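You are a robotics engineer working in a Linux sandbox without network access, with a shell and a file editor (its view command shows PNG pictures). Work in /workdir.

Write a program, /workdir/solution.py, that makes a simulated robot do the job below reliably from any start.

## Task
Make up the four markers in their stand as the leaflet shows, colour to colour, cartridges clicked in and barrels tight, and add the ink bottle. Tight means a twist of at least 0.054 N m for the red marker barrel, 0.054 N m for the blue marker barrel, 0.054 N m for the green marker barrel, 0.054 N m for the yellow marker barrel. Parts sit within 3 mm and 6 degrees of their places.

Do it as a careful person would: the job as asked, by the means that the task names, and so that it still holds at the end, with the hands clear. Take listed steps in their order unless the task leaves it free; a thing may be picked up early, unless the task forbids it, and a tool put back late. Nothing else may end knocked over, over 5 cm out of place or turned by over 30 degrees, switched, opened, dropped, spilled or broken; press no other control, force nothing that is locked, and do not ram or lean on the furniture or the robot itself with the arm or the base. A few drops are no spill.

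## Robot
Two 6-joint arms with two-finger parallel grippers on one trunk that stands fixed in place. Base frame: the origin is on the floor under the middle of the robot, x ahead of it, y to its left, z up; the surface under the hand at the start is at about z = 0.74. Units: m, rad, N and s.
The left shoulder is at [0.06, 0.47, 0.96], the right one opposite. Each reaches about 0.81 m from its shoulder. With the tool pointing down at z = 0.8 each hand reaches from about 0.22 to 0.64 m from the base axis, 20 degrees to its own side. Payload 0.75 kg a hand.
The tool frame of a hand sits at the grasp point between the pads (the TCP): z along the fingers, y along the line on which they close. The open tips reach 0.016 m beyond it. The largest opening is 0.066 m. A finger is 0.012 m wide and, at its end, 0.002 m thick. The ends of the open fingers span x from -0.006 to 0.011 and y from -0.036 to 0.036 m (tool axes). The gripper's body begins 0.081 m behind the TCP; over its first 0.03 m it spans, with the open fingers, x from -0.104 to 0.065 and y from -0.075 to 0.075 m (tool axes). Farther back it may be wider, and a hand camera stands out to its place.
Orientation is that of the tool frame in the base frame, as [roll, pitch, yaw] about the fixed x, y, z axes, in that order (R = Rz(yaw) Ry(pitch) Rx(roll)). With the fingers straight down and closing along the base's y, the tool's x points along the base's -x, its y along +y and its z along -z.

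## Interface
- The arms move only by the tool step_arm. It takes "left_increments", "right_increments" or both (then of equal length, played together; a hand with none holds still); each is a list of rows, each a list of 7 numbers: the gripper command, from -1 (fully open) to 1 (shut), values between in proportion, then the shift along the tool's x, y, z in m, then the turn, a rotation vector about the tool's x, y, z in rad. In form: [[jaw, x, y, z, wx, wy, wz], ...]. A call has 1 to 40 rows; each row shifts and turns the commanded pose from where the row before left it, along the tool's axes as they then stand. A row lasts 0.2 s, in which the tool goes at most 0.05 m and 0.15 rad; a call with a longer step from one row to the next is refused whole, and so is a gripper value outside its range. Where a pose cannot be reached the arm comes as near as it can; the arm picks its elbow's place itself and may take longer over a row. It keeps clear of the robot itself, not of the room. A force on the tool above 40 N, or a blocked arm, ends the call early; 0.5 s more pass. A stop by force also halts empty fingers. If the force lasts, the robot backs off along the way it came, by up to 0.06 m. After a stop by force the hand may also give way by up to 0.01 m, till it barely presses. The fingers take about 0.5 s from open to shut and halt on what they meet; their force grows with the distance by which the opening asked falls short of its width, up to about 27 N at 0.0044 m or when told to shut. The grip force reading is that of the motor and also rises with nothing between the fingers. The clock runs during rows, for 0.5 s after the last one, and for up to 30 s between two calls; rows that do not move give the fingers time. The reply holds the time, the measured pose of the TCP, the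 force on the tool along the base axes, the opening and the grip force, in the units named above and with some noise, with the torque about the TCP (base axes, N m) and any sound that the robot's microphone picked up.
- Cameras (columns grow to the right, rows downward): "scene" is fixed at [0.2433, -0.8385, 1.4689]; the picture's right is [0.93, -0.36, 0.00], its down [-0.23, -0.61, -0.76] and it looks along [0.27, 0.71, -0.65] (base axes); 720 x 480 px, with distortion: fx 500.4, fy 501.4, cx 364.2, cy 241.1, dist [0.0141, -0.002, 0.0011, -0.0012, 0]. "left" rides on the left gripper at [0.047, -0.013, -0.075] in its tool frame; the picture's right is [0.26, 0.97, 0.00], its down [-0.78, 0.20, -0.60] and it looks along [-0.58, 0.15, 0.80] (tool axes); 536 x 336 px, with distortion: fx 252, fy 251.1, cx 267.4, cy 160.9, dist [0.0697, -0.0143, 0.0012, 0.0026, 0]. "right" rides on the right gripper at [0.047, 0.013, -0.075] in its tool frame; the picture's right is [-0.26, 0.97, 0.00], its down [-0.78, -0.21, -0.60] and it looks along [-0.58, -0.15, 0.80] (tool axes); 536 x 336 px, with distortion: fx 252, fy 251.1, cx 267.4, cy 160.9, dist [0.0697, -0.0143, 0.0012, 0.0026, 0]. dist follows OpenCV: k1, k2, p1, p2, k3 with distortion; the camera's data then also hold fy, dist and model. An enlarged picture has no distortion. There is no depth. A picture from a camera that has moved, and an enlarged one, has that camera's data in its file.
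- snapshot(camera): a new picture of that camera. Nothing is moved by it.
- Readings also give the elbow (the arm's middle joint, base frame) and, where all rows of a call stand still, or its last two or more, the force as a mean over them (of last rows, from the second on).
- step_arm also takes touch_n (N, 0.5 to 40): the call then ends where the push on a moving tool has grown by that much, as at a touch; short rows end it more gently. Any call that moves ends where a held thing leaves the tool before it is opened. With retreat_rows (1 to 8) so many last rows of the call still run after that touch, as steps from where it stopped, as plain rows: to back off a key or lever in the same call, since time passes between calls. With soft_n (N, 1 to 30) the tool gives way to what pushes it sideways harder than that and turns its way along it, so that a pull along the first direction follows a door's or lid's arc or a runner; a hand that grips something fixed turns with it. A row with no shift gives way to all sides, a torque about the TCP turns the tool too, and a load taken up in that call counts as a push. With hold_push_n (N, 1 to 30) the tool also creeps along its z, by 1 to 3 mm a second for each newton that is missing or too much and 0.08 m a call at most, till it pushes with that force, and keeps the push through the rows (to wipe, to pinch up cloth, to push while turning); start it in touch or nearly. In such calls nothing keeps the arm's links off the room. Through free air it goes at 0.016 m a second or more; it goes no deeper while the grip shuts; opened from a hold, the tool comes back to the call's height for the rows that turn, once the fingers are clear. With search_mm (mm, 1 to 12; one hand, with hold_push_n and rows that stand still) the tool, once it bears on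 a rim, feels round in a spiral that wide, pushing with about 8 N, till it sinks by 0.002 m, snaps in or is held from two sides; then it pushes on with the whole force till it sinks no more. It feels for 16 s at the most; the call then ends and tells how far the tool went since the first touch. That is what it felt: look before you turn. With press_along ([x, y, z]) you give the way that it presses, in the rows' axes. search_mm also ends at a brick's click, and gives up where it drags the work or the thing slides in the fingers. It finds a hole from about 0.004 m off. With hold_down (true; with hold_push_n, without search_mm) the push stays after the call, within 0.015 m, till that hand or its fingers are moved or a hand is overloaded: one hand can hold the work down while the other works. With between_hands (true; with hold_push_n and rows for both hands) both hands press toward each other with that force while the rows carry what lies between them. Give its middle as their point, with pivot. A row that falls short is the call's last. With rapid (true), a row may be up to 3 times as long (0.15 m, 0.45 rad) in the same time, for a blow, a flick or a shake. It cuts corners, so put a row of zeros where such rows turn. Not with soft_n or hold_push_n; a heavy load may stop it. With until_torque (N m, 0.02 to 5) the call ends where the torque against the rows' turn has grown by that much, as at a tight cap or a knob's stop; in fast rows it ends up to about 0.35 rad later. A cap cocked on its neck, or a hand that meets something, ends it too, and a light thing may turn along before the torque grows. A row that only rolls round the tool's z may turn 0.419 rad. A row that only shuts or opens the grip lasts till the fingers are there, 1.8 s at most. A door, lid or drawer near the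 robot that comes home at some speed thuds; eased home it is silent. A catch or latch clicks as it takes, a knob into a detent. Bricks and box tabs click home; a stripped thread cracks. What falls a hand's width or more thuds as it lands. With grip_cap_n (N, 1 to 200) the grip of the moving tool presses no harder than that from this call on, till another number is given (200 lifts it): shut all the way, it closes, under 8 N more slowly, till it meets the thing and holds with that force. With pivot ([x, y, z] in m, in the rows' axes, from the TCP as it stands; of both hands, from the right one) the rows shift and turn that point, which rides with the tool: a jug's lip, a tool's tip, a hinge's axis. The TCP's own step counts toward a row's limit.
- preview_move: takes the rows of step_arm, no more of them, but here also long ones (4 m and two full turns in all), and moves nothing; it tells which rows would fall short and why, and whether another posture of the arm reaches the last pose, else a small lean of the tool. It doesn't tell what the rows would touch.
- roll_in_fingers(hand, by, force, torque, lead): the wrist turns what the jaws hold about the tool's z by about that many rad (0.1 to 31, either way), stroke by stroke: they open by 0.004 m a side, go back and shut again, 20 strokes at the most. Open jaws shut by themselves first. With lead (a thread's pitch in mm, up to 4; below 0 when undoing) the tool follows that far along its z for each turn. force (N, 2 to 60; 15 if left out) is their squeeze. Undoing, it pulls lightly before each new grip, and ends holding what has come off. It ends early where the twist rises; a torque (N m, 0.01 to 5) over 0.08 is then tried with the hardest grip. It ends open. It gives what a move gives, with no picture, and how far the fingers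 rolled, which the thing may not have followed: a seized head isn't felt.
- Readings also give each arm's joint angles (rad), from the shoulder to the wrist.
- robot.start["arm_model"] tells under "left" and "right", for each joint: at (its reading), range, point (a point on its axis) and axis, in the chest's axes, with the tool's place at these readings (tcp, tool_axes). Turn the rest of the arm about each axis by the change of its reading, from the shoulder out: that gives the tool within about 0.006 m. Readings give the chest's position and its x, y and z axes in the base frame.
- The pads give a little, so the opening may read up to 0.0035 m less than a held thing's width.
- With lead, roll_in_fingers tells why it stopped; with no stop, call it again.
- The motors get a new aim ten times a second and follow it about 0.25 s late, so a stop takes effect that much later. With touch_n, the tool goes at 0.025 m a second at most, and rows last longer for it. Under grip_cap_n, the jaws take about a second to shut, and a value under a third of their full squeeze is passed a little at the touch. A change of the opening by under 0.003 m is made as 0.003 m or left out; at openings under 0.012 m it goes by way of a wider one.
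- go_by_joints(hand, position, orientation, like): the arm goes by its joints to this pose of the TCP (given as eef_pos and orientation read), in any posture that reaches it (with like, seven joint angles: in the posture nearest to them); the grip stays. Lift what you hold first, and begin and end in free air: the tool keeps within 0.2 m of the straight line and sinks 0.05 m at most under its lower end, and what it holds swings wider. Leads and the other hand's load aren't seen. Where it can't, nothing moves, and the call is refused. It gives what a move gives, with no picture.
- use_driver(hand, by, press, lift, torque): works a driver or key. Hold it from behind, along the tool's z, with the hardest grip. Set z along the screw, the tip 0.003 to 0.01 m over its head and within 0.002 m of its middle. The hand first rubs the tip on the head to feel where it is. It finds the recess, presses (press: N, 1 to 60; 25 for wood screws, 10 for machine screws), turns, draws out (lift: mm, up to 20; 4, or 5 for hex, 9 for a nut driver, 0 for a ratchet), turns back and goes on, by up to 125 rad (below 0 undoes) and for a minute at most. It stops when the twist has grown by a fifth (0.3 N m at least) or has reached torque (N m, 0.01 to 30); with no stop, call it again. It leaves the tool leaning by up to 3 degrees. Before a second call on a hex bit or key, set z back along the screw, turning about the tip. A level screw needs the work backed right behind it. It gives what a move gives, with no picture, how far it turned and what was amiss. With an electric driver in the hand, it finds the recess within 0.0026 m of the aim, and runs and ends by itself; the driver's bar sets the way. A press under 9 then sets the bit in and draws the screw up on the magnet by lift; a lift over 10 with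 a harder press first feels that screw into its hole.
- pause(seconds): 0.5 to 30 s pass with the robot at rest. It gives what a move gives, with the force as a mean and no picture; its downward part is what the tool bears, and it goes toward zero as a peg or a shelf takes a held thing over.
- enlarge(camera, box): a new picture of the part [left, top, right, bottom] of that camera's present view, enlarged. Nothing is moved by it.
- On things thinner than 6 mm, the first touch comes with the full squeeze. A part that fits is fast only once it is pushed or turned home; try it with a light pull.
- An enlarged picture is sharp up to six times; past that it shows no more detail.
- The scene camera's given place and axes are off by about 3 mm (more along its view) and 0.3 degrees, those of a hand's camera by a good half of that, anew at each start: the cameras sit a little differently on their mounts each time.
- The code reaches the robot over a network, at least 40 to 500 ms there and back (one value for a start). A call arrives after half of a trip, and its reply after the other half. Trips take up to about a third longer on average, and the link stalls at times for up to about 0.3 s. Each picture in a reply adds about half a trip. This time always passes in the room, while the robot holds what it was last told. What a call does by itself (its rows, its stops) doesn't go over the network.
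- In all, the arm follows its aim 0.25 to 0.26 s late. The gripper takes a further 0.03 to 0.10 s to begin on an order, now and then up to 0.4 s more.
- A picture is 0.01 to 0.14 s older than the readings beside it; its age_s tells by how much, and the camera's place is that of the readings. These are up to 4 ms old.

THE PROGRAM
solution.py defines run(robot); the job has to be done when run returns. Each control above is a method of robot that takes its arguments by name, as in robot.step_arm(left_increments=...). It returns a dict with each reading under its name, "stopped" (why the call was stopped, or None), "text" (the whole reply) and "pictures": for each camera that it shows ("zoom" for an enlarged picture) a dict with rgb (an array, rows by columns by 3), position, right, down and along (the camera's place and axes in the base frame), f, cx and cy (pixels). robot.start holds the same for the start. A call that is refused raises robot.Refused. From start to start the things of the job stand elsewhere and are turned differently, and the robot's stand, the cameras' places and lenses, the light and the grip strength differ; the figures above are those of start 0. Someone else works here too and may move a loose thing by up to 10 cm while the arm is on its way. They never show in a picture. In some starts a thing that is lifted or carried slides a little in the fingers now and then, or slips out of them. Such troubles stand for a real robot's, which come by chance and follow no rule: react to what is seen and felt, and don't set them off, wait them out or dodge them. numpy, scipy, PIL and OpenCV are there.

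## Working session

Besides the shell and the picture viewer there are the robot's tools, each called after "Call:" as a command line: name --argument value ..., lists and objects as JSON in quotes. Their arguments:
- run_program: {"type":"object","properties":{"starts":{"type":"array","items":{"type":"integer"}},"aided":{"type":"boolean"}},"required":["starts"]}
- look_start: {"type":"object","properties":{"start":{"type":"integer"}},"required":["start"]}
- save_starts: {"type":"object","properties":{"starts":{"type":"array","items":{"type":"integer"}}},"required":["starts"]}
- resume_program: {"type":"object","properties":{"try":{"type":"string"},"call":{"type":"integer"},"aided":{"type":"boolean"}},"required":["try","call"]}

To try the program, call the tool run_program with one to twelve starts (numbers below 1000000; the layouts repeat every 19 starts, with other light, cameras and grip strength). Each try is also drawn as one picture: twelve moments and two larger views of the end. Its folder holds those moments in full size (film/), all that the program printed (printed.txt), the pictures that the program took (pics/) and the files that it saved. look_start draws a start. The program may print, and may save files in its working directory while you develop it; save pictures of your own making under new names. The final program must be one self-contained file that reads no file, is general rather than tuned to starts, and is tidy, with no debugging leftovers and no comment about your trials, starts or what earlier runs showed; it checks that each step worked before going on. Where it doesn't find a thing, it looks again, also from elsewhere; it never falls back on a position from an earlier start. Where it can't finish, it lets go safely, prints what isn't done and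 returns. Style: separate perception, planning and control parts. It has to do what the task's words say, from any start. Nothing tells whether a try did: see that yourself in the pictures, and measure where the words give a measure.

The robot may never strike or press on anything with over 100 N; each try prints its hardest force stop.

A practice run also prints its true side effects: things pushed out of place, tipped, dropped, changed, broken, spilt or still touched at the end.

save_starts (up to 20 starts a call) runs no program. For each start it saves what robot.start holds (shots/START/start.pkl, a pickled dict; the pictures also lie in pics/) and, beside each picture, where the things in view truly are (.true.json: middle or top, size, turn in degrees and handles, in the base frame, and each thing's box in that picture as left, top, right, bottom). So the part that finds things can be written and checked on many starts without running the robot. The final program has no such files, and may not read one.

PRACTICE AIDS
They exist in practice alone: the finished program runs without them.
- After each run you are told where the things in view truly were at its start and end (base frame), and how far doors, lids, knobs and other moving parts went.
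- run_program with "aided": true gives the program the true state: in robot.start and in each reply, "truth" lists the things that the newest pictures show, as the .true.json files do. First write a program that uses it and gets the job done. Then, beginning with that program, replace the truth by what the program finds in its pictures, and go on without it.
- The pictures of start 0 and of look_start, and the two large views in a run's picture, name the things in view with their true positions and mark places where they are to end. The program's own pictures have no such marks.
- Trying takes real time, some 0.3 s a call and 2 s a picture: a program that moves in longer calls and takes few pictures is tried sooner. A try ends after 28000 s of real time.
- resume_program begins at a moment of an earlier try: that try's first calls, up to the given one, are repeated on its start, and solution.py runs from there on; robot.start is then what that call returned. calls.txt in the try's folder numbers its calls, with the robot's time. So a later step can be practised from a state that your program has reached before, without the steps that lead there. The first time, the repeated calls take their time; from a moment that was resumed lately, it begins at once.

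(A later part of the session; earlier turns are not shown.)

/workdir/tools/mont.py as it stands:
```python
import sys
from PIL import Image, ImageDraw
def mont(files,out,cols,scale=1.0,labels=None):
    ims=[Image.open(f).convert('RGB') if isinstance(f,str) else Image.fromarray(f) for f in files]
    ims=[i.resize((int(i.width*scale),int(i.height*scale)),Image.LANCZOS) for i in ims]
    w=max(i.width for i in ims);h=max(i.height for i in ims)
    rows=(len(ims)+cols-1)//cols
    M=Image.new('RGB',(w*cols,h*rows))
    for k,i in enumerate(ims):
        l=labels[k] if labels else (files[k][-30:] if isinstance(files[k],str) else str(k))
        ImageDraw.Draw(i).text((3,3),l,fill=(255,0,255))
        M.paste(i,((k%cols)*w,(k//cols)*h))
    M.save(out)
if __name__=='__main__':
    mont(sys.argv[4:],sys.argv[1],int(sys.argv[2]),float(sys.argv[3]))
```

View /workdir/v/a.png

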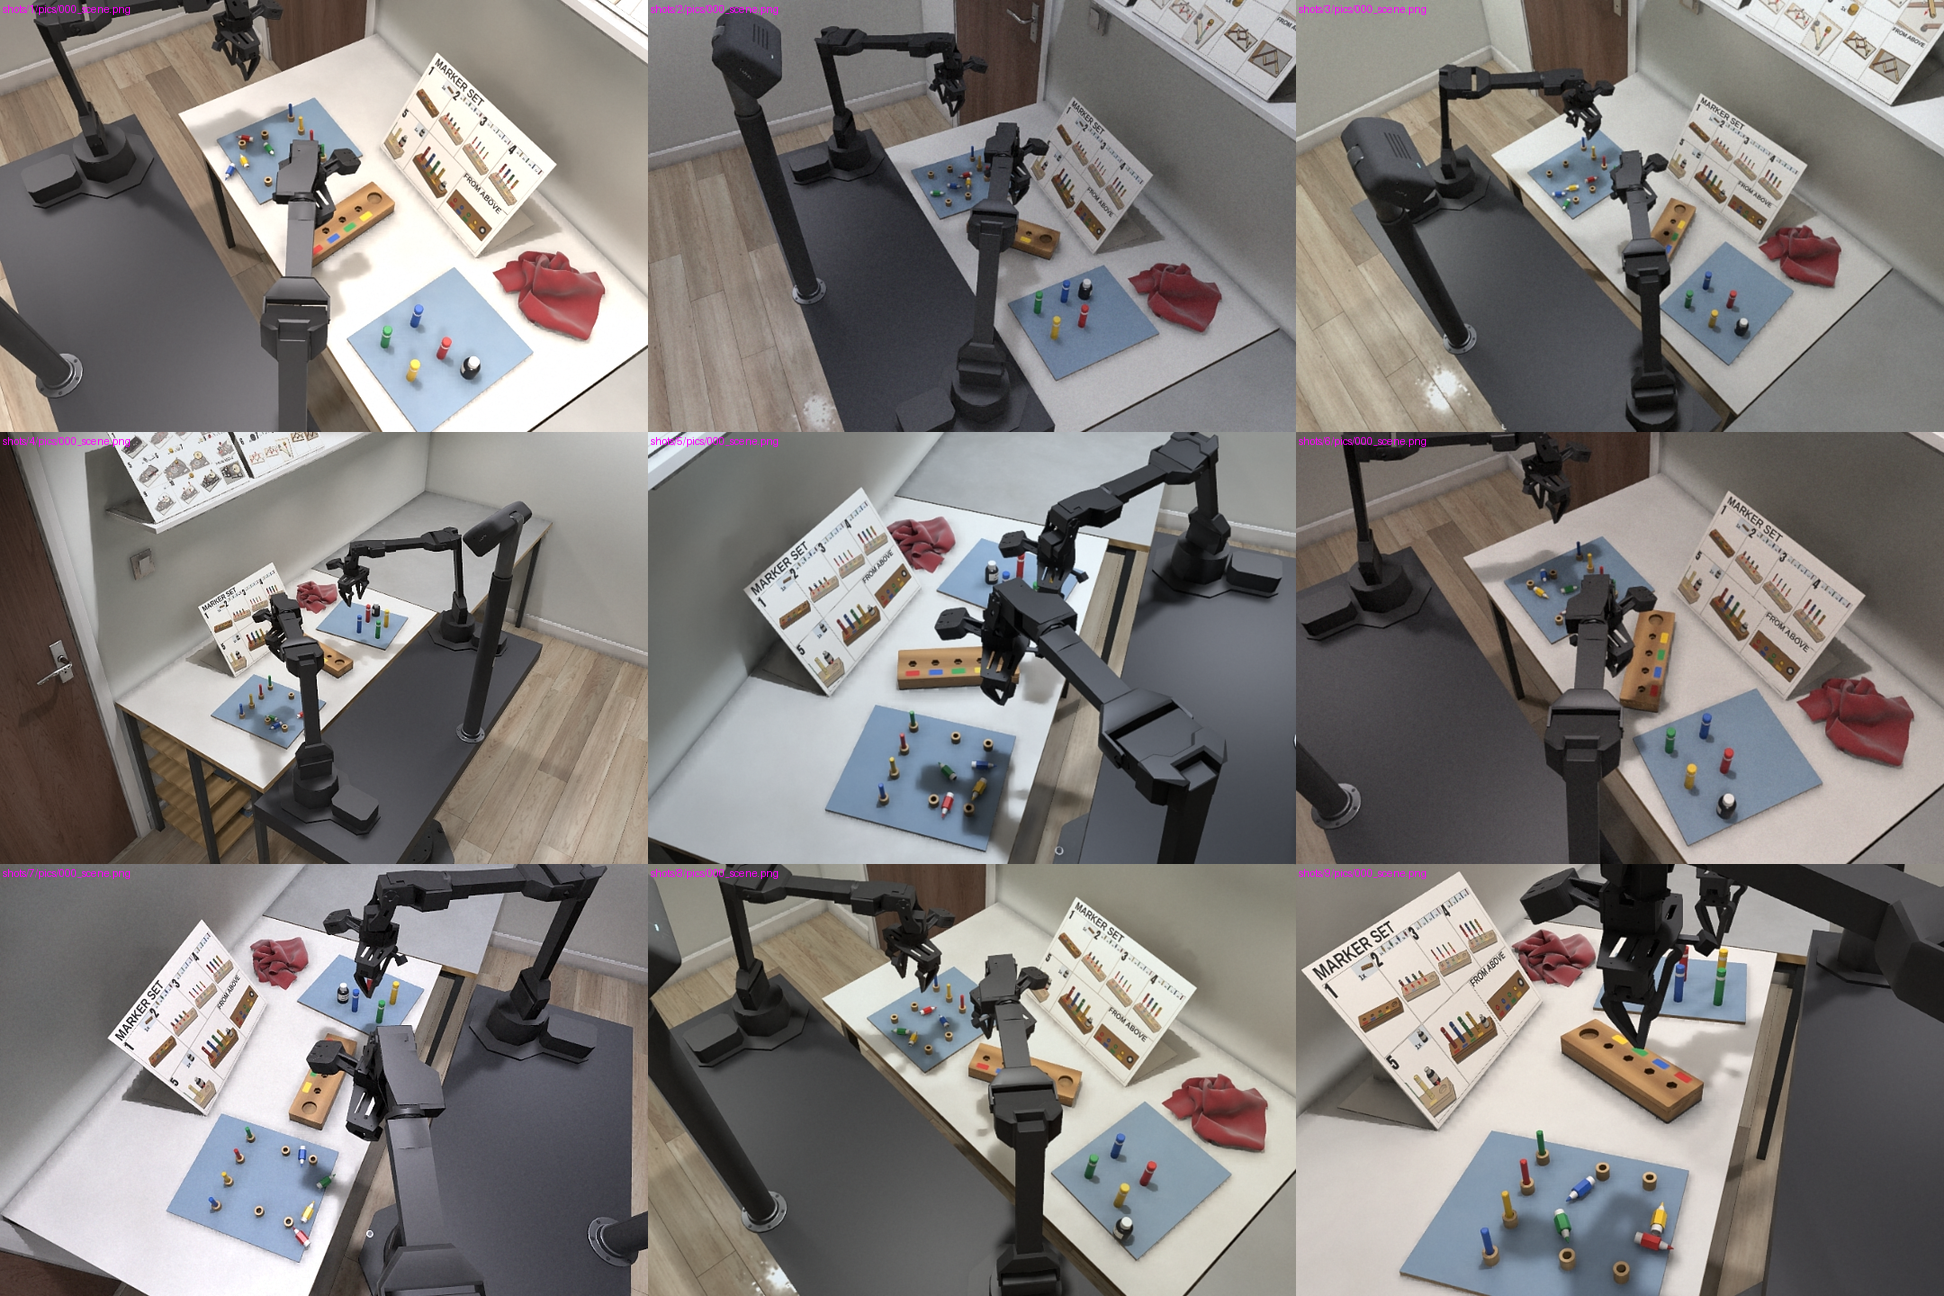

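View /workdir/v/b.png

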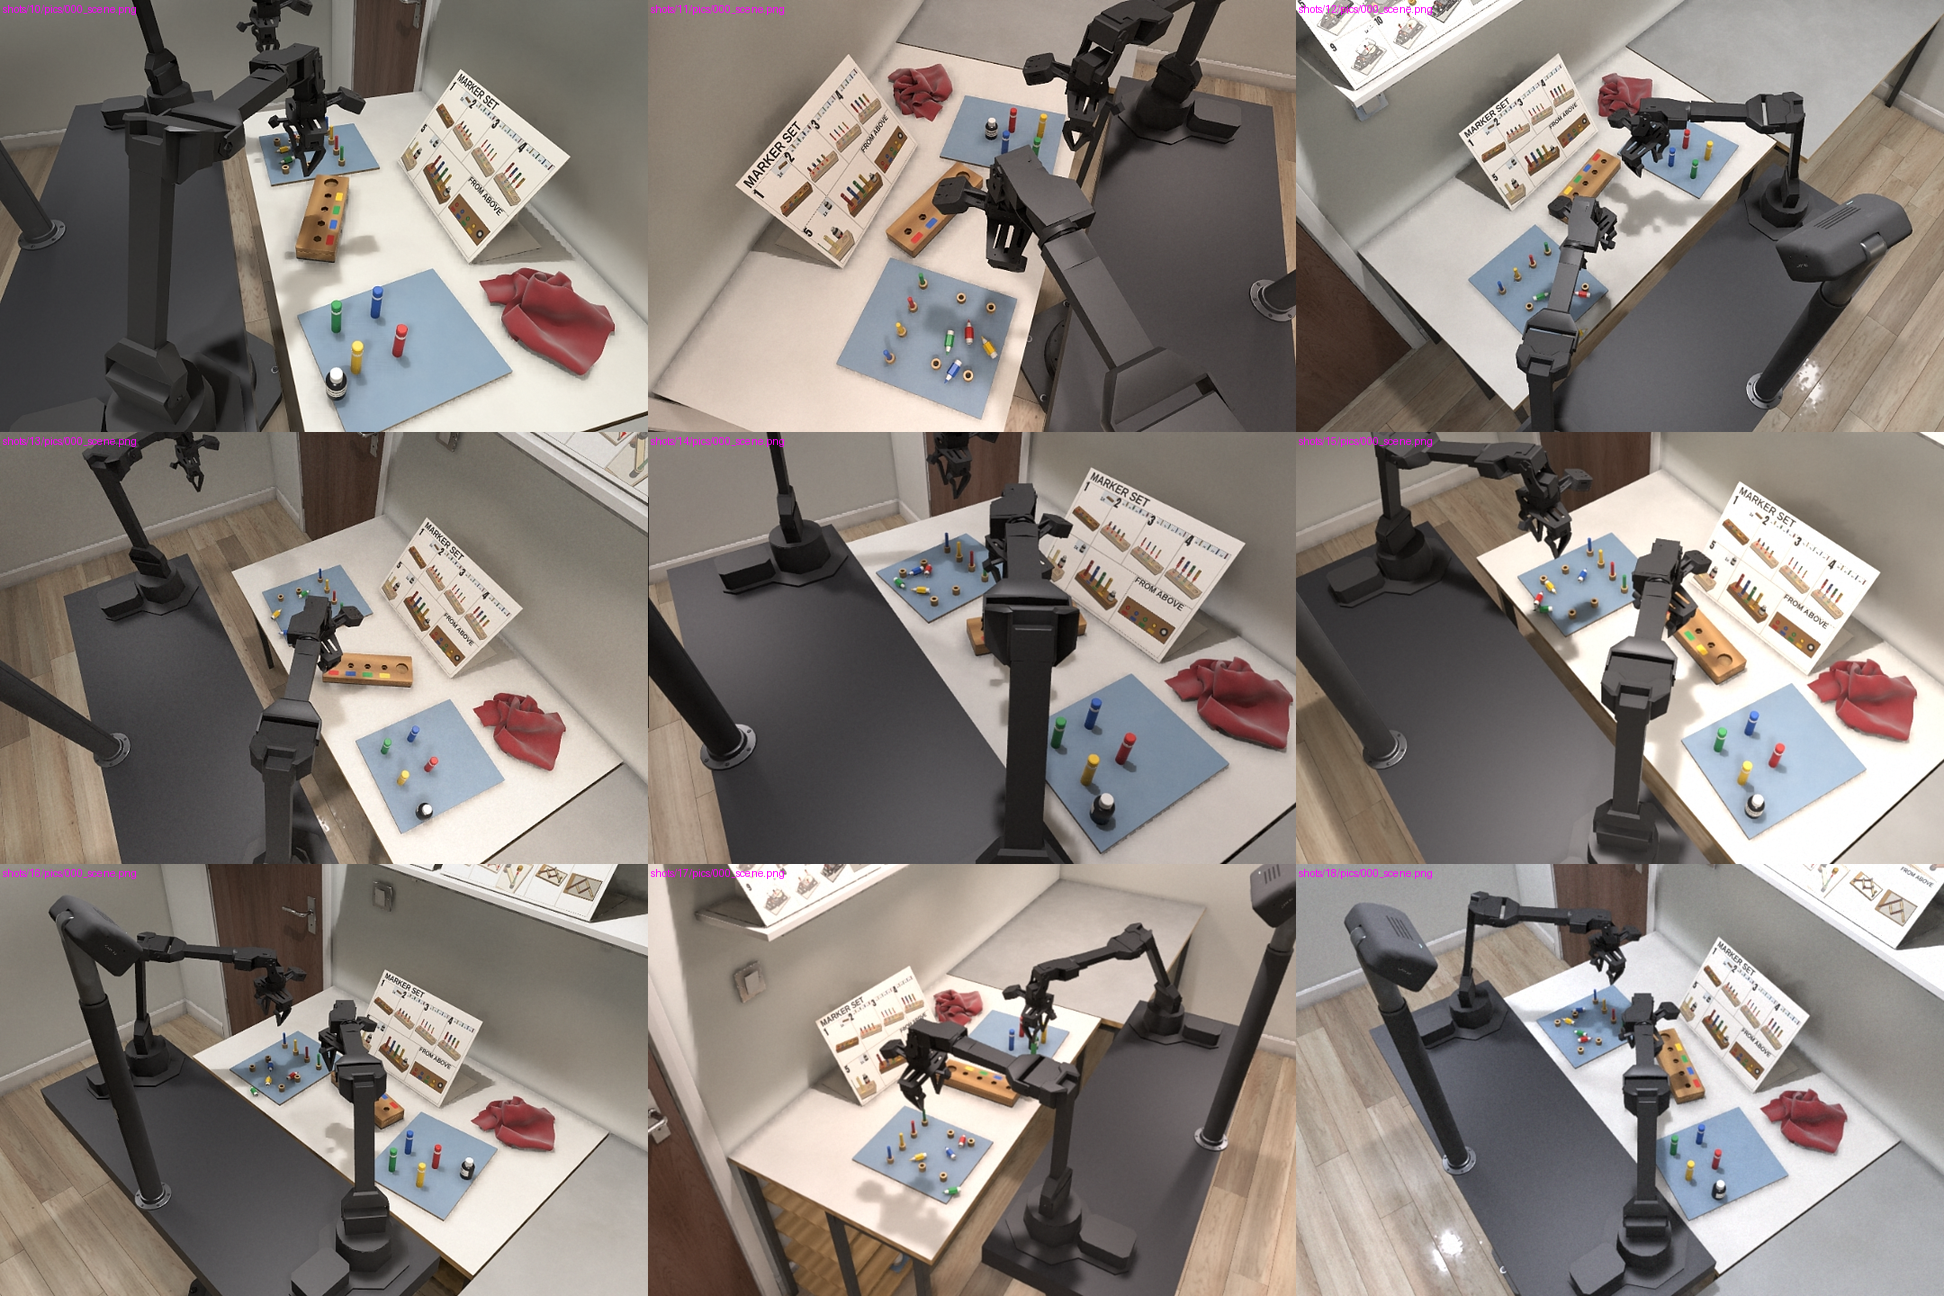

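```bash
cd /workdir; cat > solution.py <<'E'
import numpy as np, pickle
from PIL import Image
def run(robot):
    for i,box in enumerate([[0,0,260,173],[120,0,330,140],[0,130,240,290],[120,90,330,230],[280,170,480,303],[110,280,410,480],[280,300,430,400],[330,50,520,177]]):
        r=robot.enlarge(camera='scene',box=box)
        p=r['pictures']['zoom']
        print({k:(v if k!='rgb' else v.shape) for k,v in p.items()}, r['time_s'] if 'time_s' in r else r.keys())
        Image.fromarray(p['rgb']).save(f'z{i}.png')
    print(r['text'])
    r=robot.snapshot(camera='left'); print(r['text'], r.keys())
    print([a for a in dir(robot) if not a.startswith('_')])
    r=robot.step_arm(left_increments=[[-1,0,0,0.01,0,0,0]]); print(r['text'], r.keys(), r['pictures'].keys())
E
```

```text
(no output)
```

Call:
run_program --starts '[9]' --aided true

```text
start 9: the program ran to its end; ended at 4 s after 10 calls; force stops 0; side effects: none; picture: runs/002_start9/film.png
truly, at the start (base frame, m): marker stand middle [0.456, -0.075, 0.76], turned -28.0 degrees; red nib unit middle [0.315, 0.264, 0.756], turned 87.0 degrees; blue nib unit middle [0.439, 0.213, 0.756], turned -24.0 degrees; green nib unit middle [0.436, 0.277, 0.756], turned 37.0 degrees; yellow nib unit middle [0.319, 0.223, 0.756], turned -176.0 degrees; red ink cartridge middle [0.511, 0.228, 0.779], turned -88.0 degrees; red marker barrel middle [0.44, -0.437, 0.789], turned -83.0 degrees; blue ink cartridge middle [0.507, 0.344, 0.779], turned -88.0 degrees; blue marker barrel middle [0.428, -0.348, 0.789], turned -83.0 degrees; green ink cartridge middle [0.514, 0.17, 0.779], turned -88.0 degrees; green marker barrel middle [0.344, -0.359, 0.789], turned -83.0 degrees; yellow ink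 cartridge middle [0.509, 0.286, 0.779], turned -88.0 degrees; yellow marker barrel middle [0.355, -0.448, 0.789], turned -83.0 degrees; parts board middle [0.455, 0.257, 0.753], turned -88.0 degrees; parts board middle [0.452, -0.415, 0.752], turned -83.0 degrees
truly, at the end (base frame, m): marker stand middle [0.456, -0.075, 0.76], turned -28.0 degrees; red nib unit middle [0.315, 0.264, 0.756], turned 87.0 degrees; blue nib unit middle [0.439, 0.213, 0.756], turned -24.0 degrees; green nib unit middle [0.436, 0.277, 0.756], turned 37.0 degrees; yellow nib unit middle [0.319, 0.223, 0.756], turned -176.0 degrees; ink bottle middle [0.564, -0.411, 0.779], turned -175.0 degrees; red ink cartridge middle [0.511, 0.228, 0.779], turned -88.0 degrees; red marker barrel middle [0.44, -0.437, 0.789], turned -83.0 degrees; blue ink cartridge middle [0.507, 0.344, 0.779], turned -88.0 degrees; blue marker barrel middle [0.428, -0.348, 0.789], turned -83.0 degrees; green ink cartridge middle [0.514, 0.17, 0.779], turned -88.0 degrees; green marker barrel middle [0.344, -0.359, 0.789], turned -83.0 degrees; yellow ink cartridge middle [0.509, 0.286, 0.779], turned -88.0 degrees; yellow marker barrel middle [0.355, -0.448, 0.789], turned -83.0 degrees; parts board middle [0.455, 0.257, 0.753], turned -88.0 degrees; parts board middle [0.452, -0.415, 0.752], turned -83.0 degrees
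n f, cx and cy of its own', 'truth', 'pictures'])
{'position': array([0.2257, 0.6836, 1.3661]), 'right': array([-0.9514, -0.3081,  0.    ]), 'down': array([-0.1936,  0.5978, -0.7779]), 'along': array([ 0.2396, -0.7401, -0.6284]), 'f': 1488.8, 'cx': 609.5, 'cy': -91.5, 'age_s': 0.092, 'rgb': (482, 720, 3)} dict_keys(['stopped', 'text', '2.41 times; it has an f, cx and cy of its own', 'truth', 'pictures'])
{'position': array([0.2257, 0.6836, 1.3661]), 'right': array([-0.9514, -0.3081,  0.    ]), 'down': array([-0.1936,  0.5978, -0.7779]), 'along': array([ 0.2396, -0.7401, -0.6284]), 'f': 2968.7, 'cx': 403.8, 'cy': -280.0, 'age_s': 0.09, 'rgb': (482, 720, 3)} dict_keys(['stopped', 'text', '4.80 times; it has an f, cx and cy of its own', 'truth', 'pictures'])
{'position': array([0.2257, 0.6836, 1.3661]), 'right': array([-0.9514, -0.3081,  0.    ]), 'down': array([-0.1936,  0.5978, -0.7779]), 'along': array([ 0.2396, -0.7401, -0.6284]), 'f': 2342.7, 'cx': 129.5, 'cy': 723.4, 'age_s': 0.097, 'rgb': (482, 720, 3)} dict_keys(['stopped', 'text', '3.79 times; it has an f, cx and cy of its own', 'truth', 'pictures'])
3.79 times; it has an f, cx and cy of its own
taken dict_keys(['stopped', 'text', 'taken', 'truth', 'pictures'])
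['Refused', 'start']
time_s: 3.5
left_eef_pos: [0.3549, 0.2228, 1.0556]
left_orientation: [3.136, -0.003, 3.14]
left_force: [3.5, -3.6, 3.6]
left_ft_torque: [0.24, 0.2, 0.03]
left_gripper_width: 0.066
left_gripper_force: 0.0
left_joint angles: [0.698, 0.089, 0.0, 1.477, 0.0, 1.583, 0.696]
left_elbow: [0.126, 0.4149, 1.2539]
right_eef_pos: [0.331, -0.1251, 1.0123]
right_orientation: [-3.131, -0.005, -3.14]
right_force: [-0.2, -1.0, -0.1]
right_ft_torque: [0.17, -0.03, 0.01]
right_gripper_width: 0.066
right_gripper_force: 0.0
right_joint angles: [0.906, 0.286, 0.0, 1.347, -0.002, 1.52, 0.902]
right_elbow: [0.1479, -0.3581, 1.2311]
left joints allow a turn about the tool's z of: [3.665, -2.269]
chest position: [-0.0001, -0.0, 0.96]
chest axes: [[1.0, 0.0, 0.0], [0.0, 1.0, 0.0], [0.0, 0.0, 1.0]] dict_keys(['stopped', 'text', 'time_s', 'left_eef_pos', 'left_orientation', 'left_force', 'left_ft_torque', 'left_gripper_width', 'left_gripper_force', 'left_joint angles', 'left_elbow', 'right_eef_pos', 'right_orientation', 'right_force', 'right_ft_torque', 'right_gripper_width', 'right_gripper_force', 'right_joint angles', 'right_elbow', "left joints allow a turn about the tool's z of", 'chest position', 'chest axes', 'truth', 'pictures']) dict_keys([])
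```

```bash
cd /workdir; ls -R runs/002_start9; cat runs/002_start9/calls.txt; python3 tools/mont.py v/a.png 2 1.0 runs/002_start9/z{0,1,2,3}.png;python3 tools/mont.py v/b.png 2 1.0 runs/002_start9/z{4,5,6,7}.png
```

```text
runs/002_start9:
calls.txt
film
film.png
pics
printed.txt
solution.py
z0.png
z1.png
z2.png
z3.png
z4.png
z5.png
z6.png
z7.png

runs/002_start9/film:
00_0s.png
01_0s.png
02_0s.png
03_0s.png
04_0s.png
05_0s.png
06_4s.png
07_4s.png
08_4s.png
09_4s.png
10_4s.png
11_4s.png

runs/002_start9/pics:
000_left.json
000_left.png
000_right.json
000_right.png
000_scene.json
000_scene.png
001_zoom.json
001_zoom.png
002_zoom.json
002_zoom.png
003_zoom.json
003_zoom.png
004_zoom.json
004_zoom.png
005_zoom.json
005_zoom.png
006_zoom.json
006_zoom.png
007_zoom.json
007_zoom.png
008_zoom.json
008_zoom.png
009_left.json
009_left.png
1 0.1 s enlarge
2 0.4 s enlarge
3 0.7 s enlarge
4 1.0 s enlarge
5 1.3 s enlarge
6 1.6 s enlarge
7 2.0 s enlarge
8 2.3 s enlarge
9 2.6 s snapshot
10 3.5 s step_arm
```

View /workdir/v/a.png

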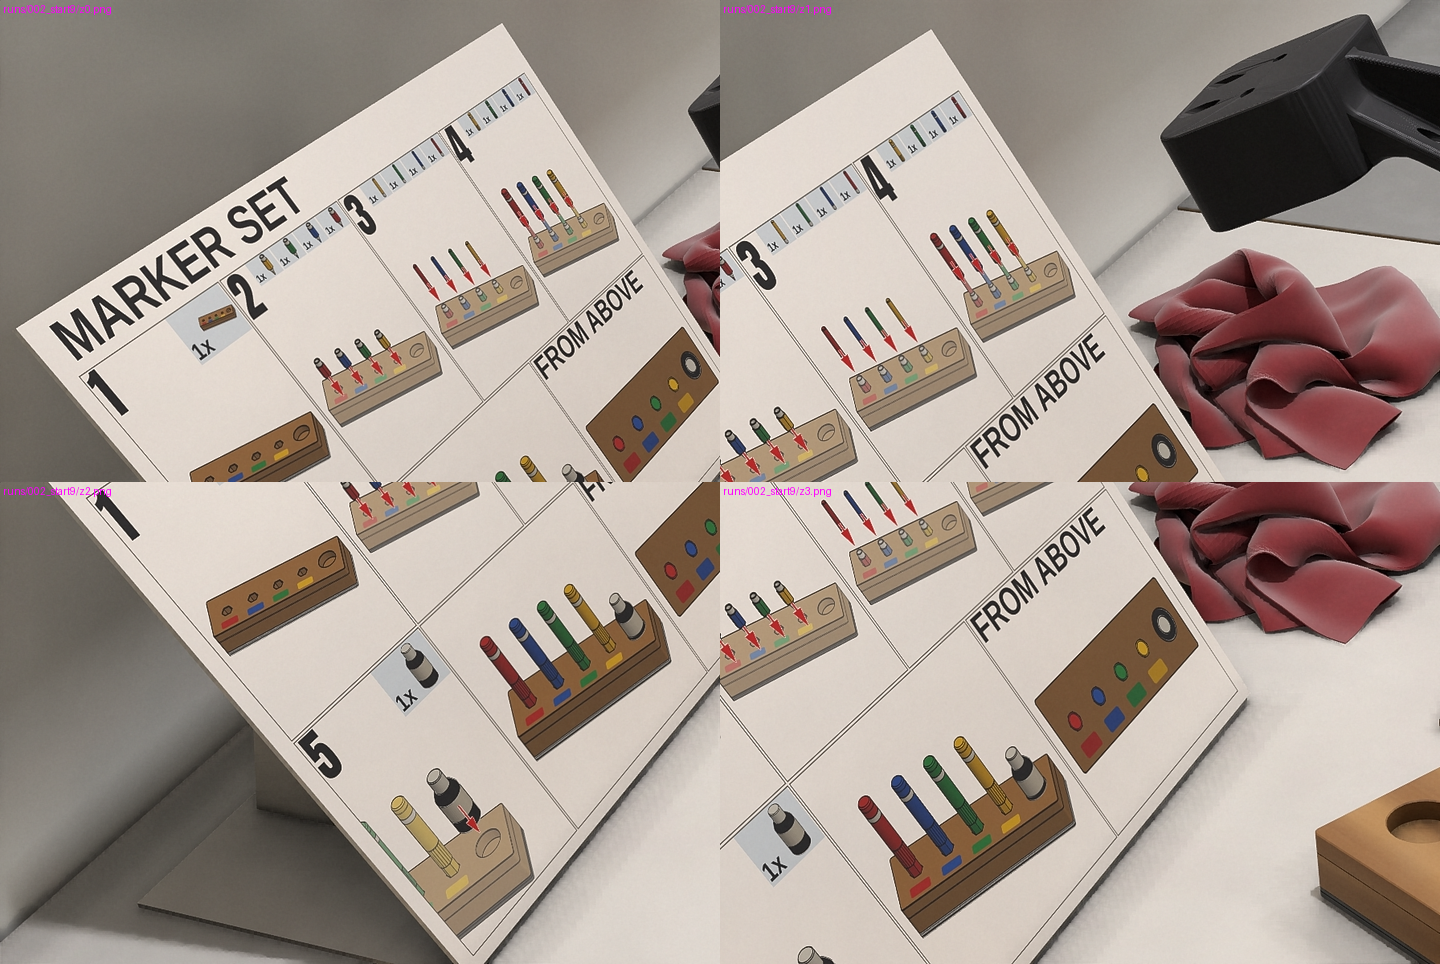

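View /workdir/v/b.png

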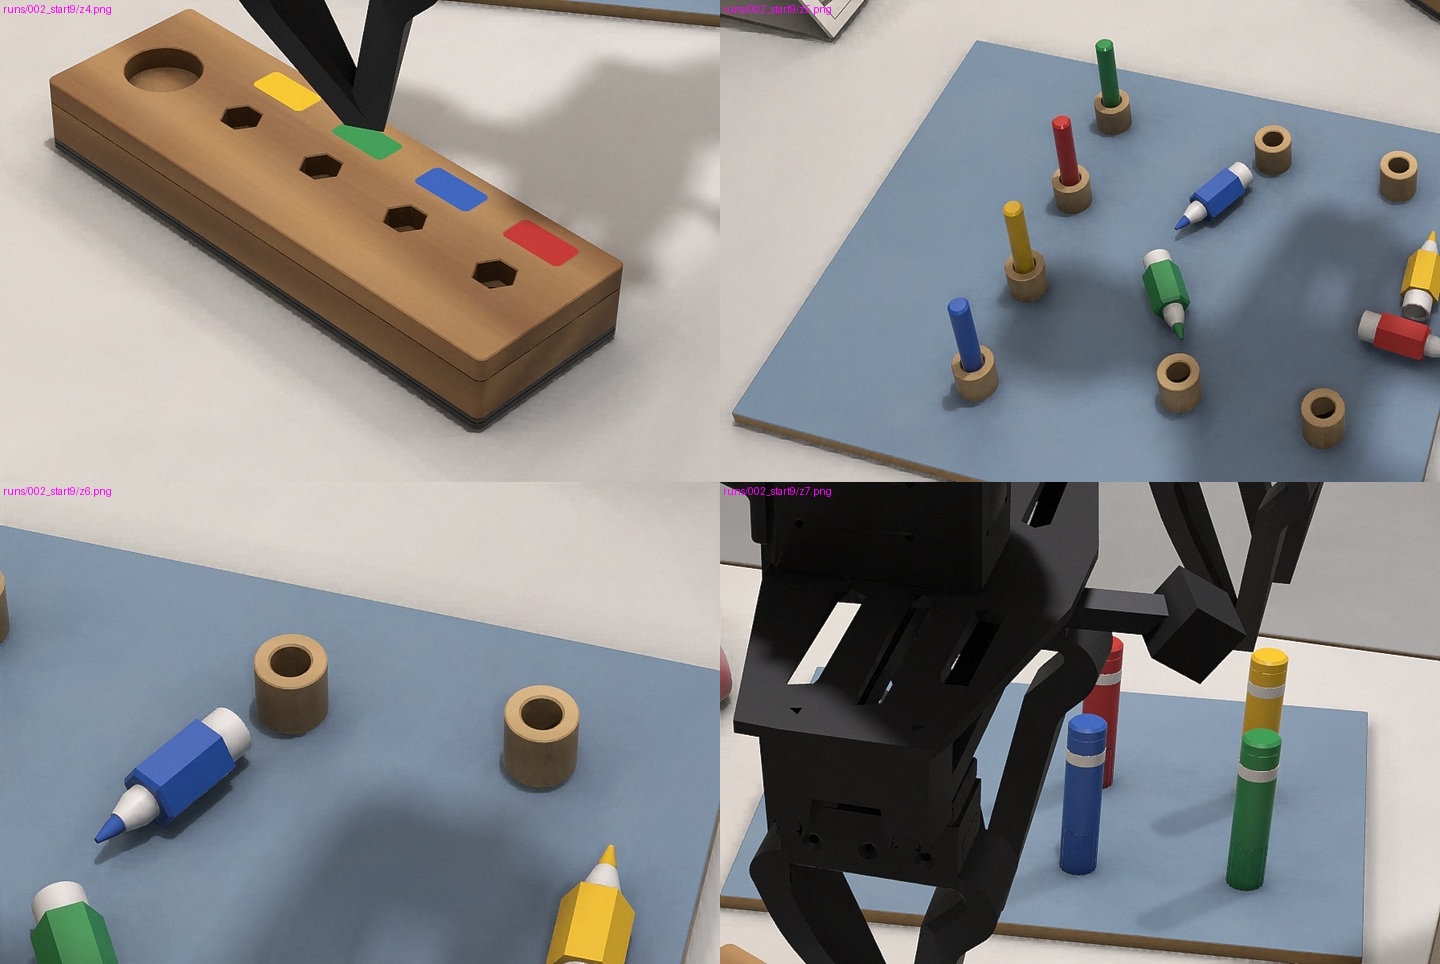

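View /workdir/runs/002_start9/film.png

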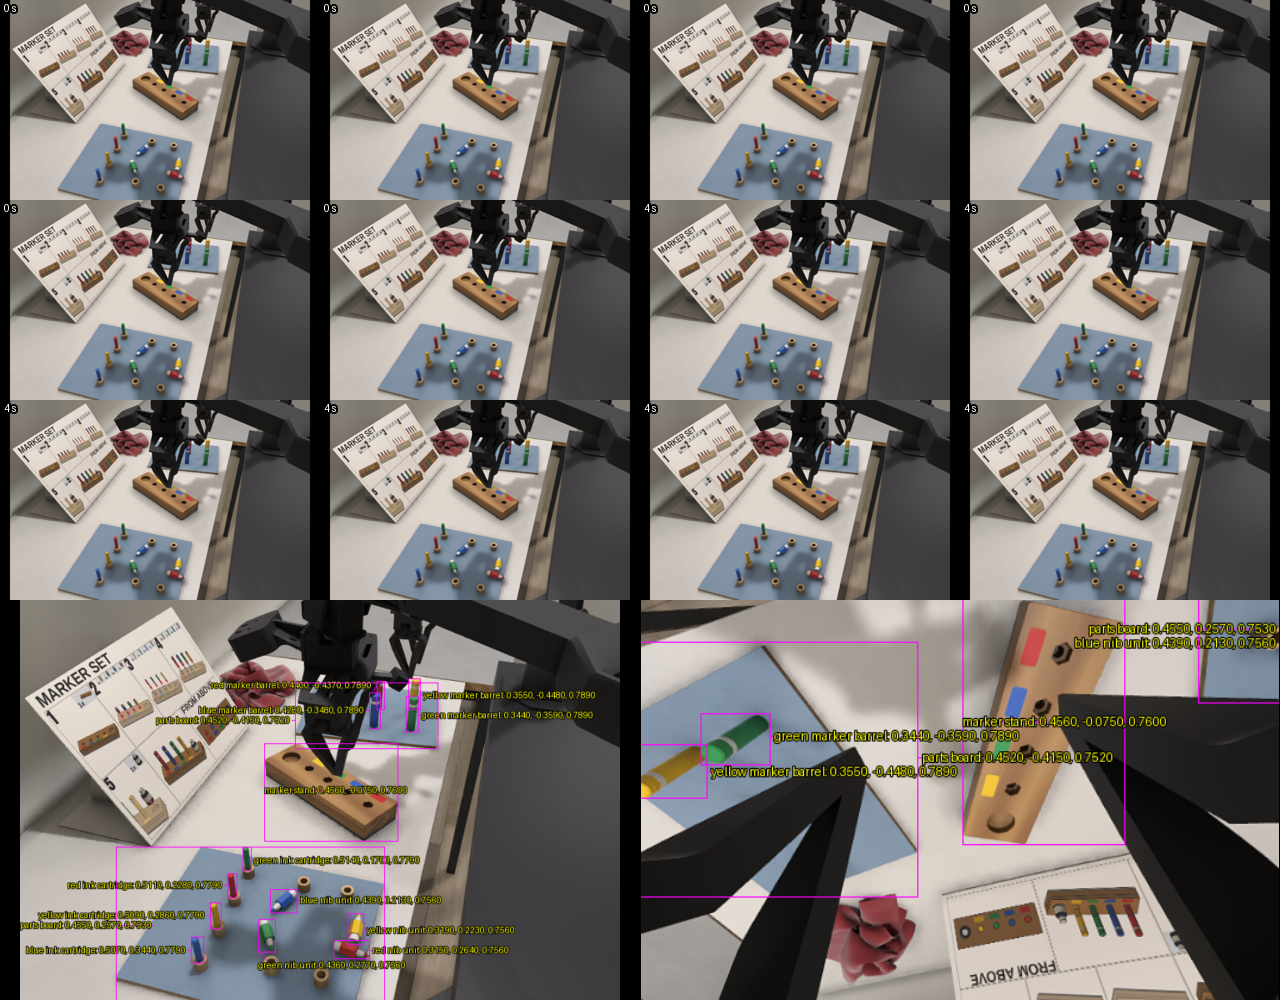

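```bash
cd /workdir; cat > solution.py <<'E'
import numpy as np, pickle
from scipy.spatial.transform import Rotation as Ro
np.set_printoptions(precision=4,suppress=True,linewidth=200)
def run(robot):
    log=[]
    def show(tag,r,h='left'):
        log.append((tag,{k:v for k,v in r.items() if k not in('pictures','text')}))
        print(tag,r['time_s'],np.array(r[h+'_eef_pos']),np.array(r[h+'_orientation']),r[h+'_force'],r[h+'_joint angles'],r['stopped'])
    def st(tag,rows,**k):
        r=robot.step_arm(left_increments=rows,**k); show(tag,r); return r
    show('start',robot.start)
    for i in range(2): st('zero',[[-1,0,0,0,0,0,0]])
    st('down .15',[[-1,0,0,0.03,0,0,0]]*5)
    for i in range(2): st('zero',[[-1,0,0,0,0,0,0]])
    for i in range(10): st('x+1',[[-1,0.001,0,0,0,0,0]])
    for i in range(12): st('x-1',[[-1,-0.001,0,0,0,0,0]])
    for i in range(10): st('y+1',[[-1,0,0.001,0,0,0,0]])
    for i in range(12): st('y-1',[[-1,0,-0.001,0,0,0,0]])
    for i in range(14): st('z-1',[[-1,0,0,-0.001,0,0,0]])
    for i in range(14): st('z+1',[[-1,0,0,0.001,0,0,0]])
    r=robot.pause(seconds=2); show('pause',r)
    r=robot.preview_move(left_increments=[[-1,0,0,0,0,0.8,0],[-1,-0.5,0,0,0,0,0]]); print(r)
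    pickle.dump(log,open('log.pkl','wb'))
E
```

```text
(no output)
```

Call:
run_program --starts '[9]'

```text
start 9: the program ran to its end; ended at 65 s after 79 calls; force stops 0; side effects: none; picture: runs/003_start9/film.png
truly, at the start (base frame, m): marker stand middle [0.456, -0.075, 0.76], turned -28.0 degrees; red nib unit middle [0.315, 0.264, 0.756], turned 87.0 degrees; blue nib unit middle [0.439, 0.213, 0.756], turned -24.0 degrees; green nib unit middle [0.436, 0.277, 0.756], turned 37.0 degrees; yellow nib unit middle [0.319, 0.223, 0.756], turned -176.0 degrees; red ink cartridge middle [0.511, 0.228, 0.779], turned -88.0 degrees; red marker barrel middle [0.44, -0.437, 0.789], turned -83.0 degrees; blue ink cartridge middle [0.507, 0.344, 0.779], turned -88.0 degrees; blue marker barrel middle [0.428, -0.348, 0.789], turned -83.0 degrees; green ink cartridge middle [0.514, 0.17, 0.779], turned -88.0 degrees; green marker barrel middle [0.344, -0.359, 0.789], turned -83.0 degrees; yellow ink cartridge middle [0.509, 0.286, 0.779], turned -88.0 degrees; yellow marker barrel middle [0.355, -0.448, 0.789], turned -83.0 degrees; parts board middle [0.455, 0.257, 0.753], turned -88.0 degrees; parts board middle [0.452, -0.415, 0.752], turned -83.0 degrees
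truly, at the end (base frame, m): marker stand middle [0.456, -0.075, 0.76], turned -28.0 degrees; red nib unit middle [0.315, 0.264, 0.756], turned 87.0 degrees; blue nib unit middle [0.439, 0.213, 0.756], turned -24.0 degrees; green nib unit middle [0.436, 0.277, 0.756], turned 37.0 degrees; yellow nib unit middle [0.319, 0.223, 0.756], turned -176.0 degrees; ink bottle middle [0.564, -0.411, 0.779], turned -175.0 degrees; red ink cartridge middle [0.511, 0.228, 0.779], turned -88.0 degrees; blue ink cartridge middle [0.507, 0.344, 0.779], turned -88.0 degrees; green ink cartridge middle [0.514, 0.17, 0.779], turned -88.0 degrees; green marker barrel middle [0.344, -0.359, 0.789], turned -83.0 degrees; yellow ink cartridge middle [0.509, 0.286, 0.779], turned -88.0 degrees; yellow marker barrel middle [0.355, -0.448, 0.789], turned -83.0 degrees; parts board middle [0.455, 0.257, 0.753], turned -88.0 degrees; parts board middle [0.452, -0.415, 0.752], turned -83.0 degrees
1 50.0 [0.3534 0.223  0.9214] [ 3.13  -0.016  3.138] [-4.1, 1.8, -4.4] [0.7, 0.185, 0.0, 1.806, 0.002, 1.171, 0.695] None
z-1 50.8 [0.3538 0.2227 0.9226] [ 3.128 -0.016  3.138] [-3.9, 2.8, -4.0] [0.7, 0.185, 0.0, 1.803, 0.002, 1.175, 0.695] None
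z+1 51.6 [0.354  0.2226 0.9228] [ 3.129 -0.016  3.14 ] [-1.5, 0.3, -3.0] [0.7, 0.185, 0.0, 1.803, 0.002, 1.175, 0.695] None
z+1 52.4 [0.3541 0.2226 0.9229] [ 3.129 -0.016  3.14 ] [1.4, -2.0, -1.0] [0.698, 0.185, 0.0, 1.801, 0.002, 1.175, 0.695] None
z+1 53.2 [0.3546 0.2221 0.923 ] [ 3.131 -0.012  3.14 ] [5.5, -4.8, 2.3] [0.698, 0.185, 0.0, 1.803, 0.002, 1.171, 0.695] None
z+1 54.0 [0.3549 0.2219 0.923 ] [ 3.133 -0.01   3.14 ] [3.2, -2.7, 0.8] [0.698, 0.185, 0.0, 1.803, 0.002, 1.168, 0.695] None
z+1 55.0 [0.3554 0.2216 0.9227] [ 3.134 -0.009  3.14 ] [1.8, -2.1, 2.5] [0.698, 0.185, 0.0, 1.803, 0.002, 1.164, 0.695] None
z+1 55.8 [0.3559 0.2213 0.9226] [ 3.136 -0.005  3.14 ] [3.6, -1.9, 2.6] [0.698, 0.185, 0.0, 1.803, 0.002, 1.162, 0.695] None
z+1 56.6 [0.3562 0.2214 0.9226] [ 3.138 -0.005  3.14 ] [0.9, -1.2, 3.2] [0.698, 0.185, 0.0, 1.803, 0.002, 1.159, 0.695] None
z+1 57.4 [0.356  0.2211 0.922 ] [ 3.14  -0.004  3.14 ] [3.3, -2.7, 3.5] [0.698, 0.185, 0.0, 1.806, 0.002, 1.155, 0.695] None
z+1 58.1 [0.3561 0.2211 0.9218] [ 3.14  -0.002  3.14 ] [2.3, -1.6, 3.5] [0.698, 0.185, 0.0, 1.806, 0.002, 1.154, 0.695] None
z+1 58.9 [0.3556 0.2213 0.9206] [ 3.14  -0.002  3.14 ] [2.6, -1.7, 3.6] [0.698, 0.185, 0.0, 1.81, 0.002, 1.15, 0.695] None
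z+1 59.7 [0.3555 0.2214 0.9205] [ 3.14  -0.004  3.14 ] [2.0, -1.2, 4.1] [0.698, 0.185, 0.0, 1.812, 0.002, 1.15, 0.695] None
z+1 60.5 [0.3558 0.2214 0.9198] [ 3.142 -0.002  3.14 ] [2.2, -2.2, 3.9] [0.698, 0.185, 0.0, 1.813, 0.002, 1.145, 0.695] None
z+1 61.3 [0.3566 0.2209 0.9199] [-3.14   0.002  3.14 ] [0.4, -0.2, 4.2] [0.698, 0.185, 0.0, 1.813, 0.002, 1.141, 0.695] None
z+1 62.1 [0.357  0.2206 0.9194] [-3.138  0.004  3.14 ] [0.5, -1.1, 4.3] [0.698, 0.187, 0.0, 1.813, 0.002, 1.138, 0.695] None
pause 64.7 [0.3568 0.221  0.9185] [-3.14   0.002  3.14 ] [-0.4, 0.3, 3.0] [0.698, 0.187, 0.0, 1.815, 0.002, 1.136, 0.695] None
{'stopped': None, 'text': 'left hand would fall short: row 2 (row 2: joint 2 at its end (1 is at the shoulder); short by 0.351 m and 0.0 rad; no clear posture reaches the last pose from here)', 'left hand would fall short': 'row 2 (row 2: joint 2 at its end (1 is at the shoulder); short by 0.351 m and 0.0 rad; no clear posture reaches the last pose from here)', 'pictures': {}}
```

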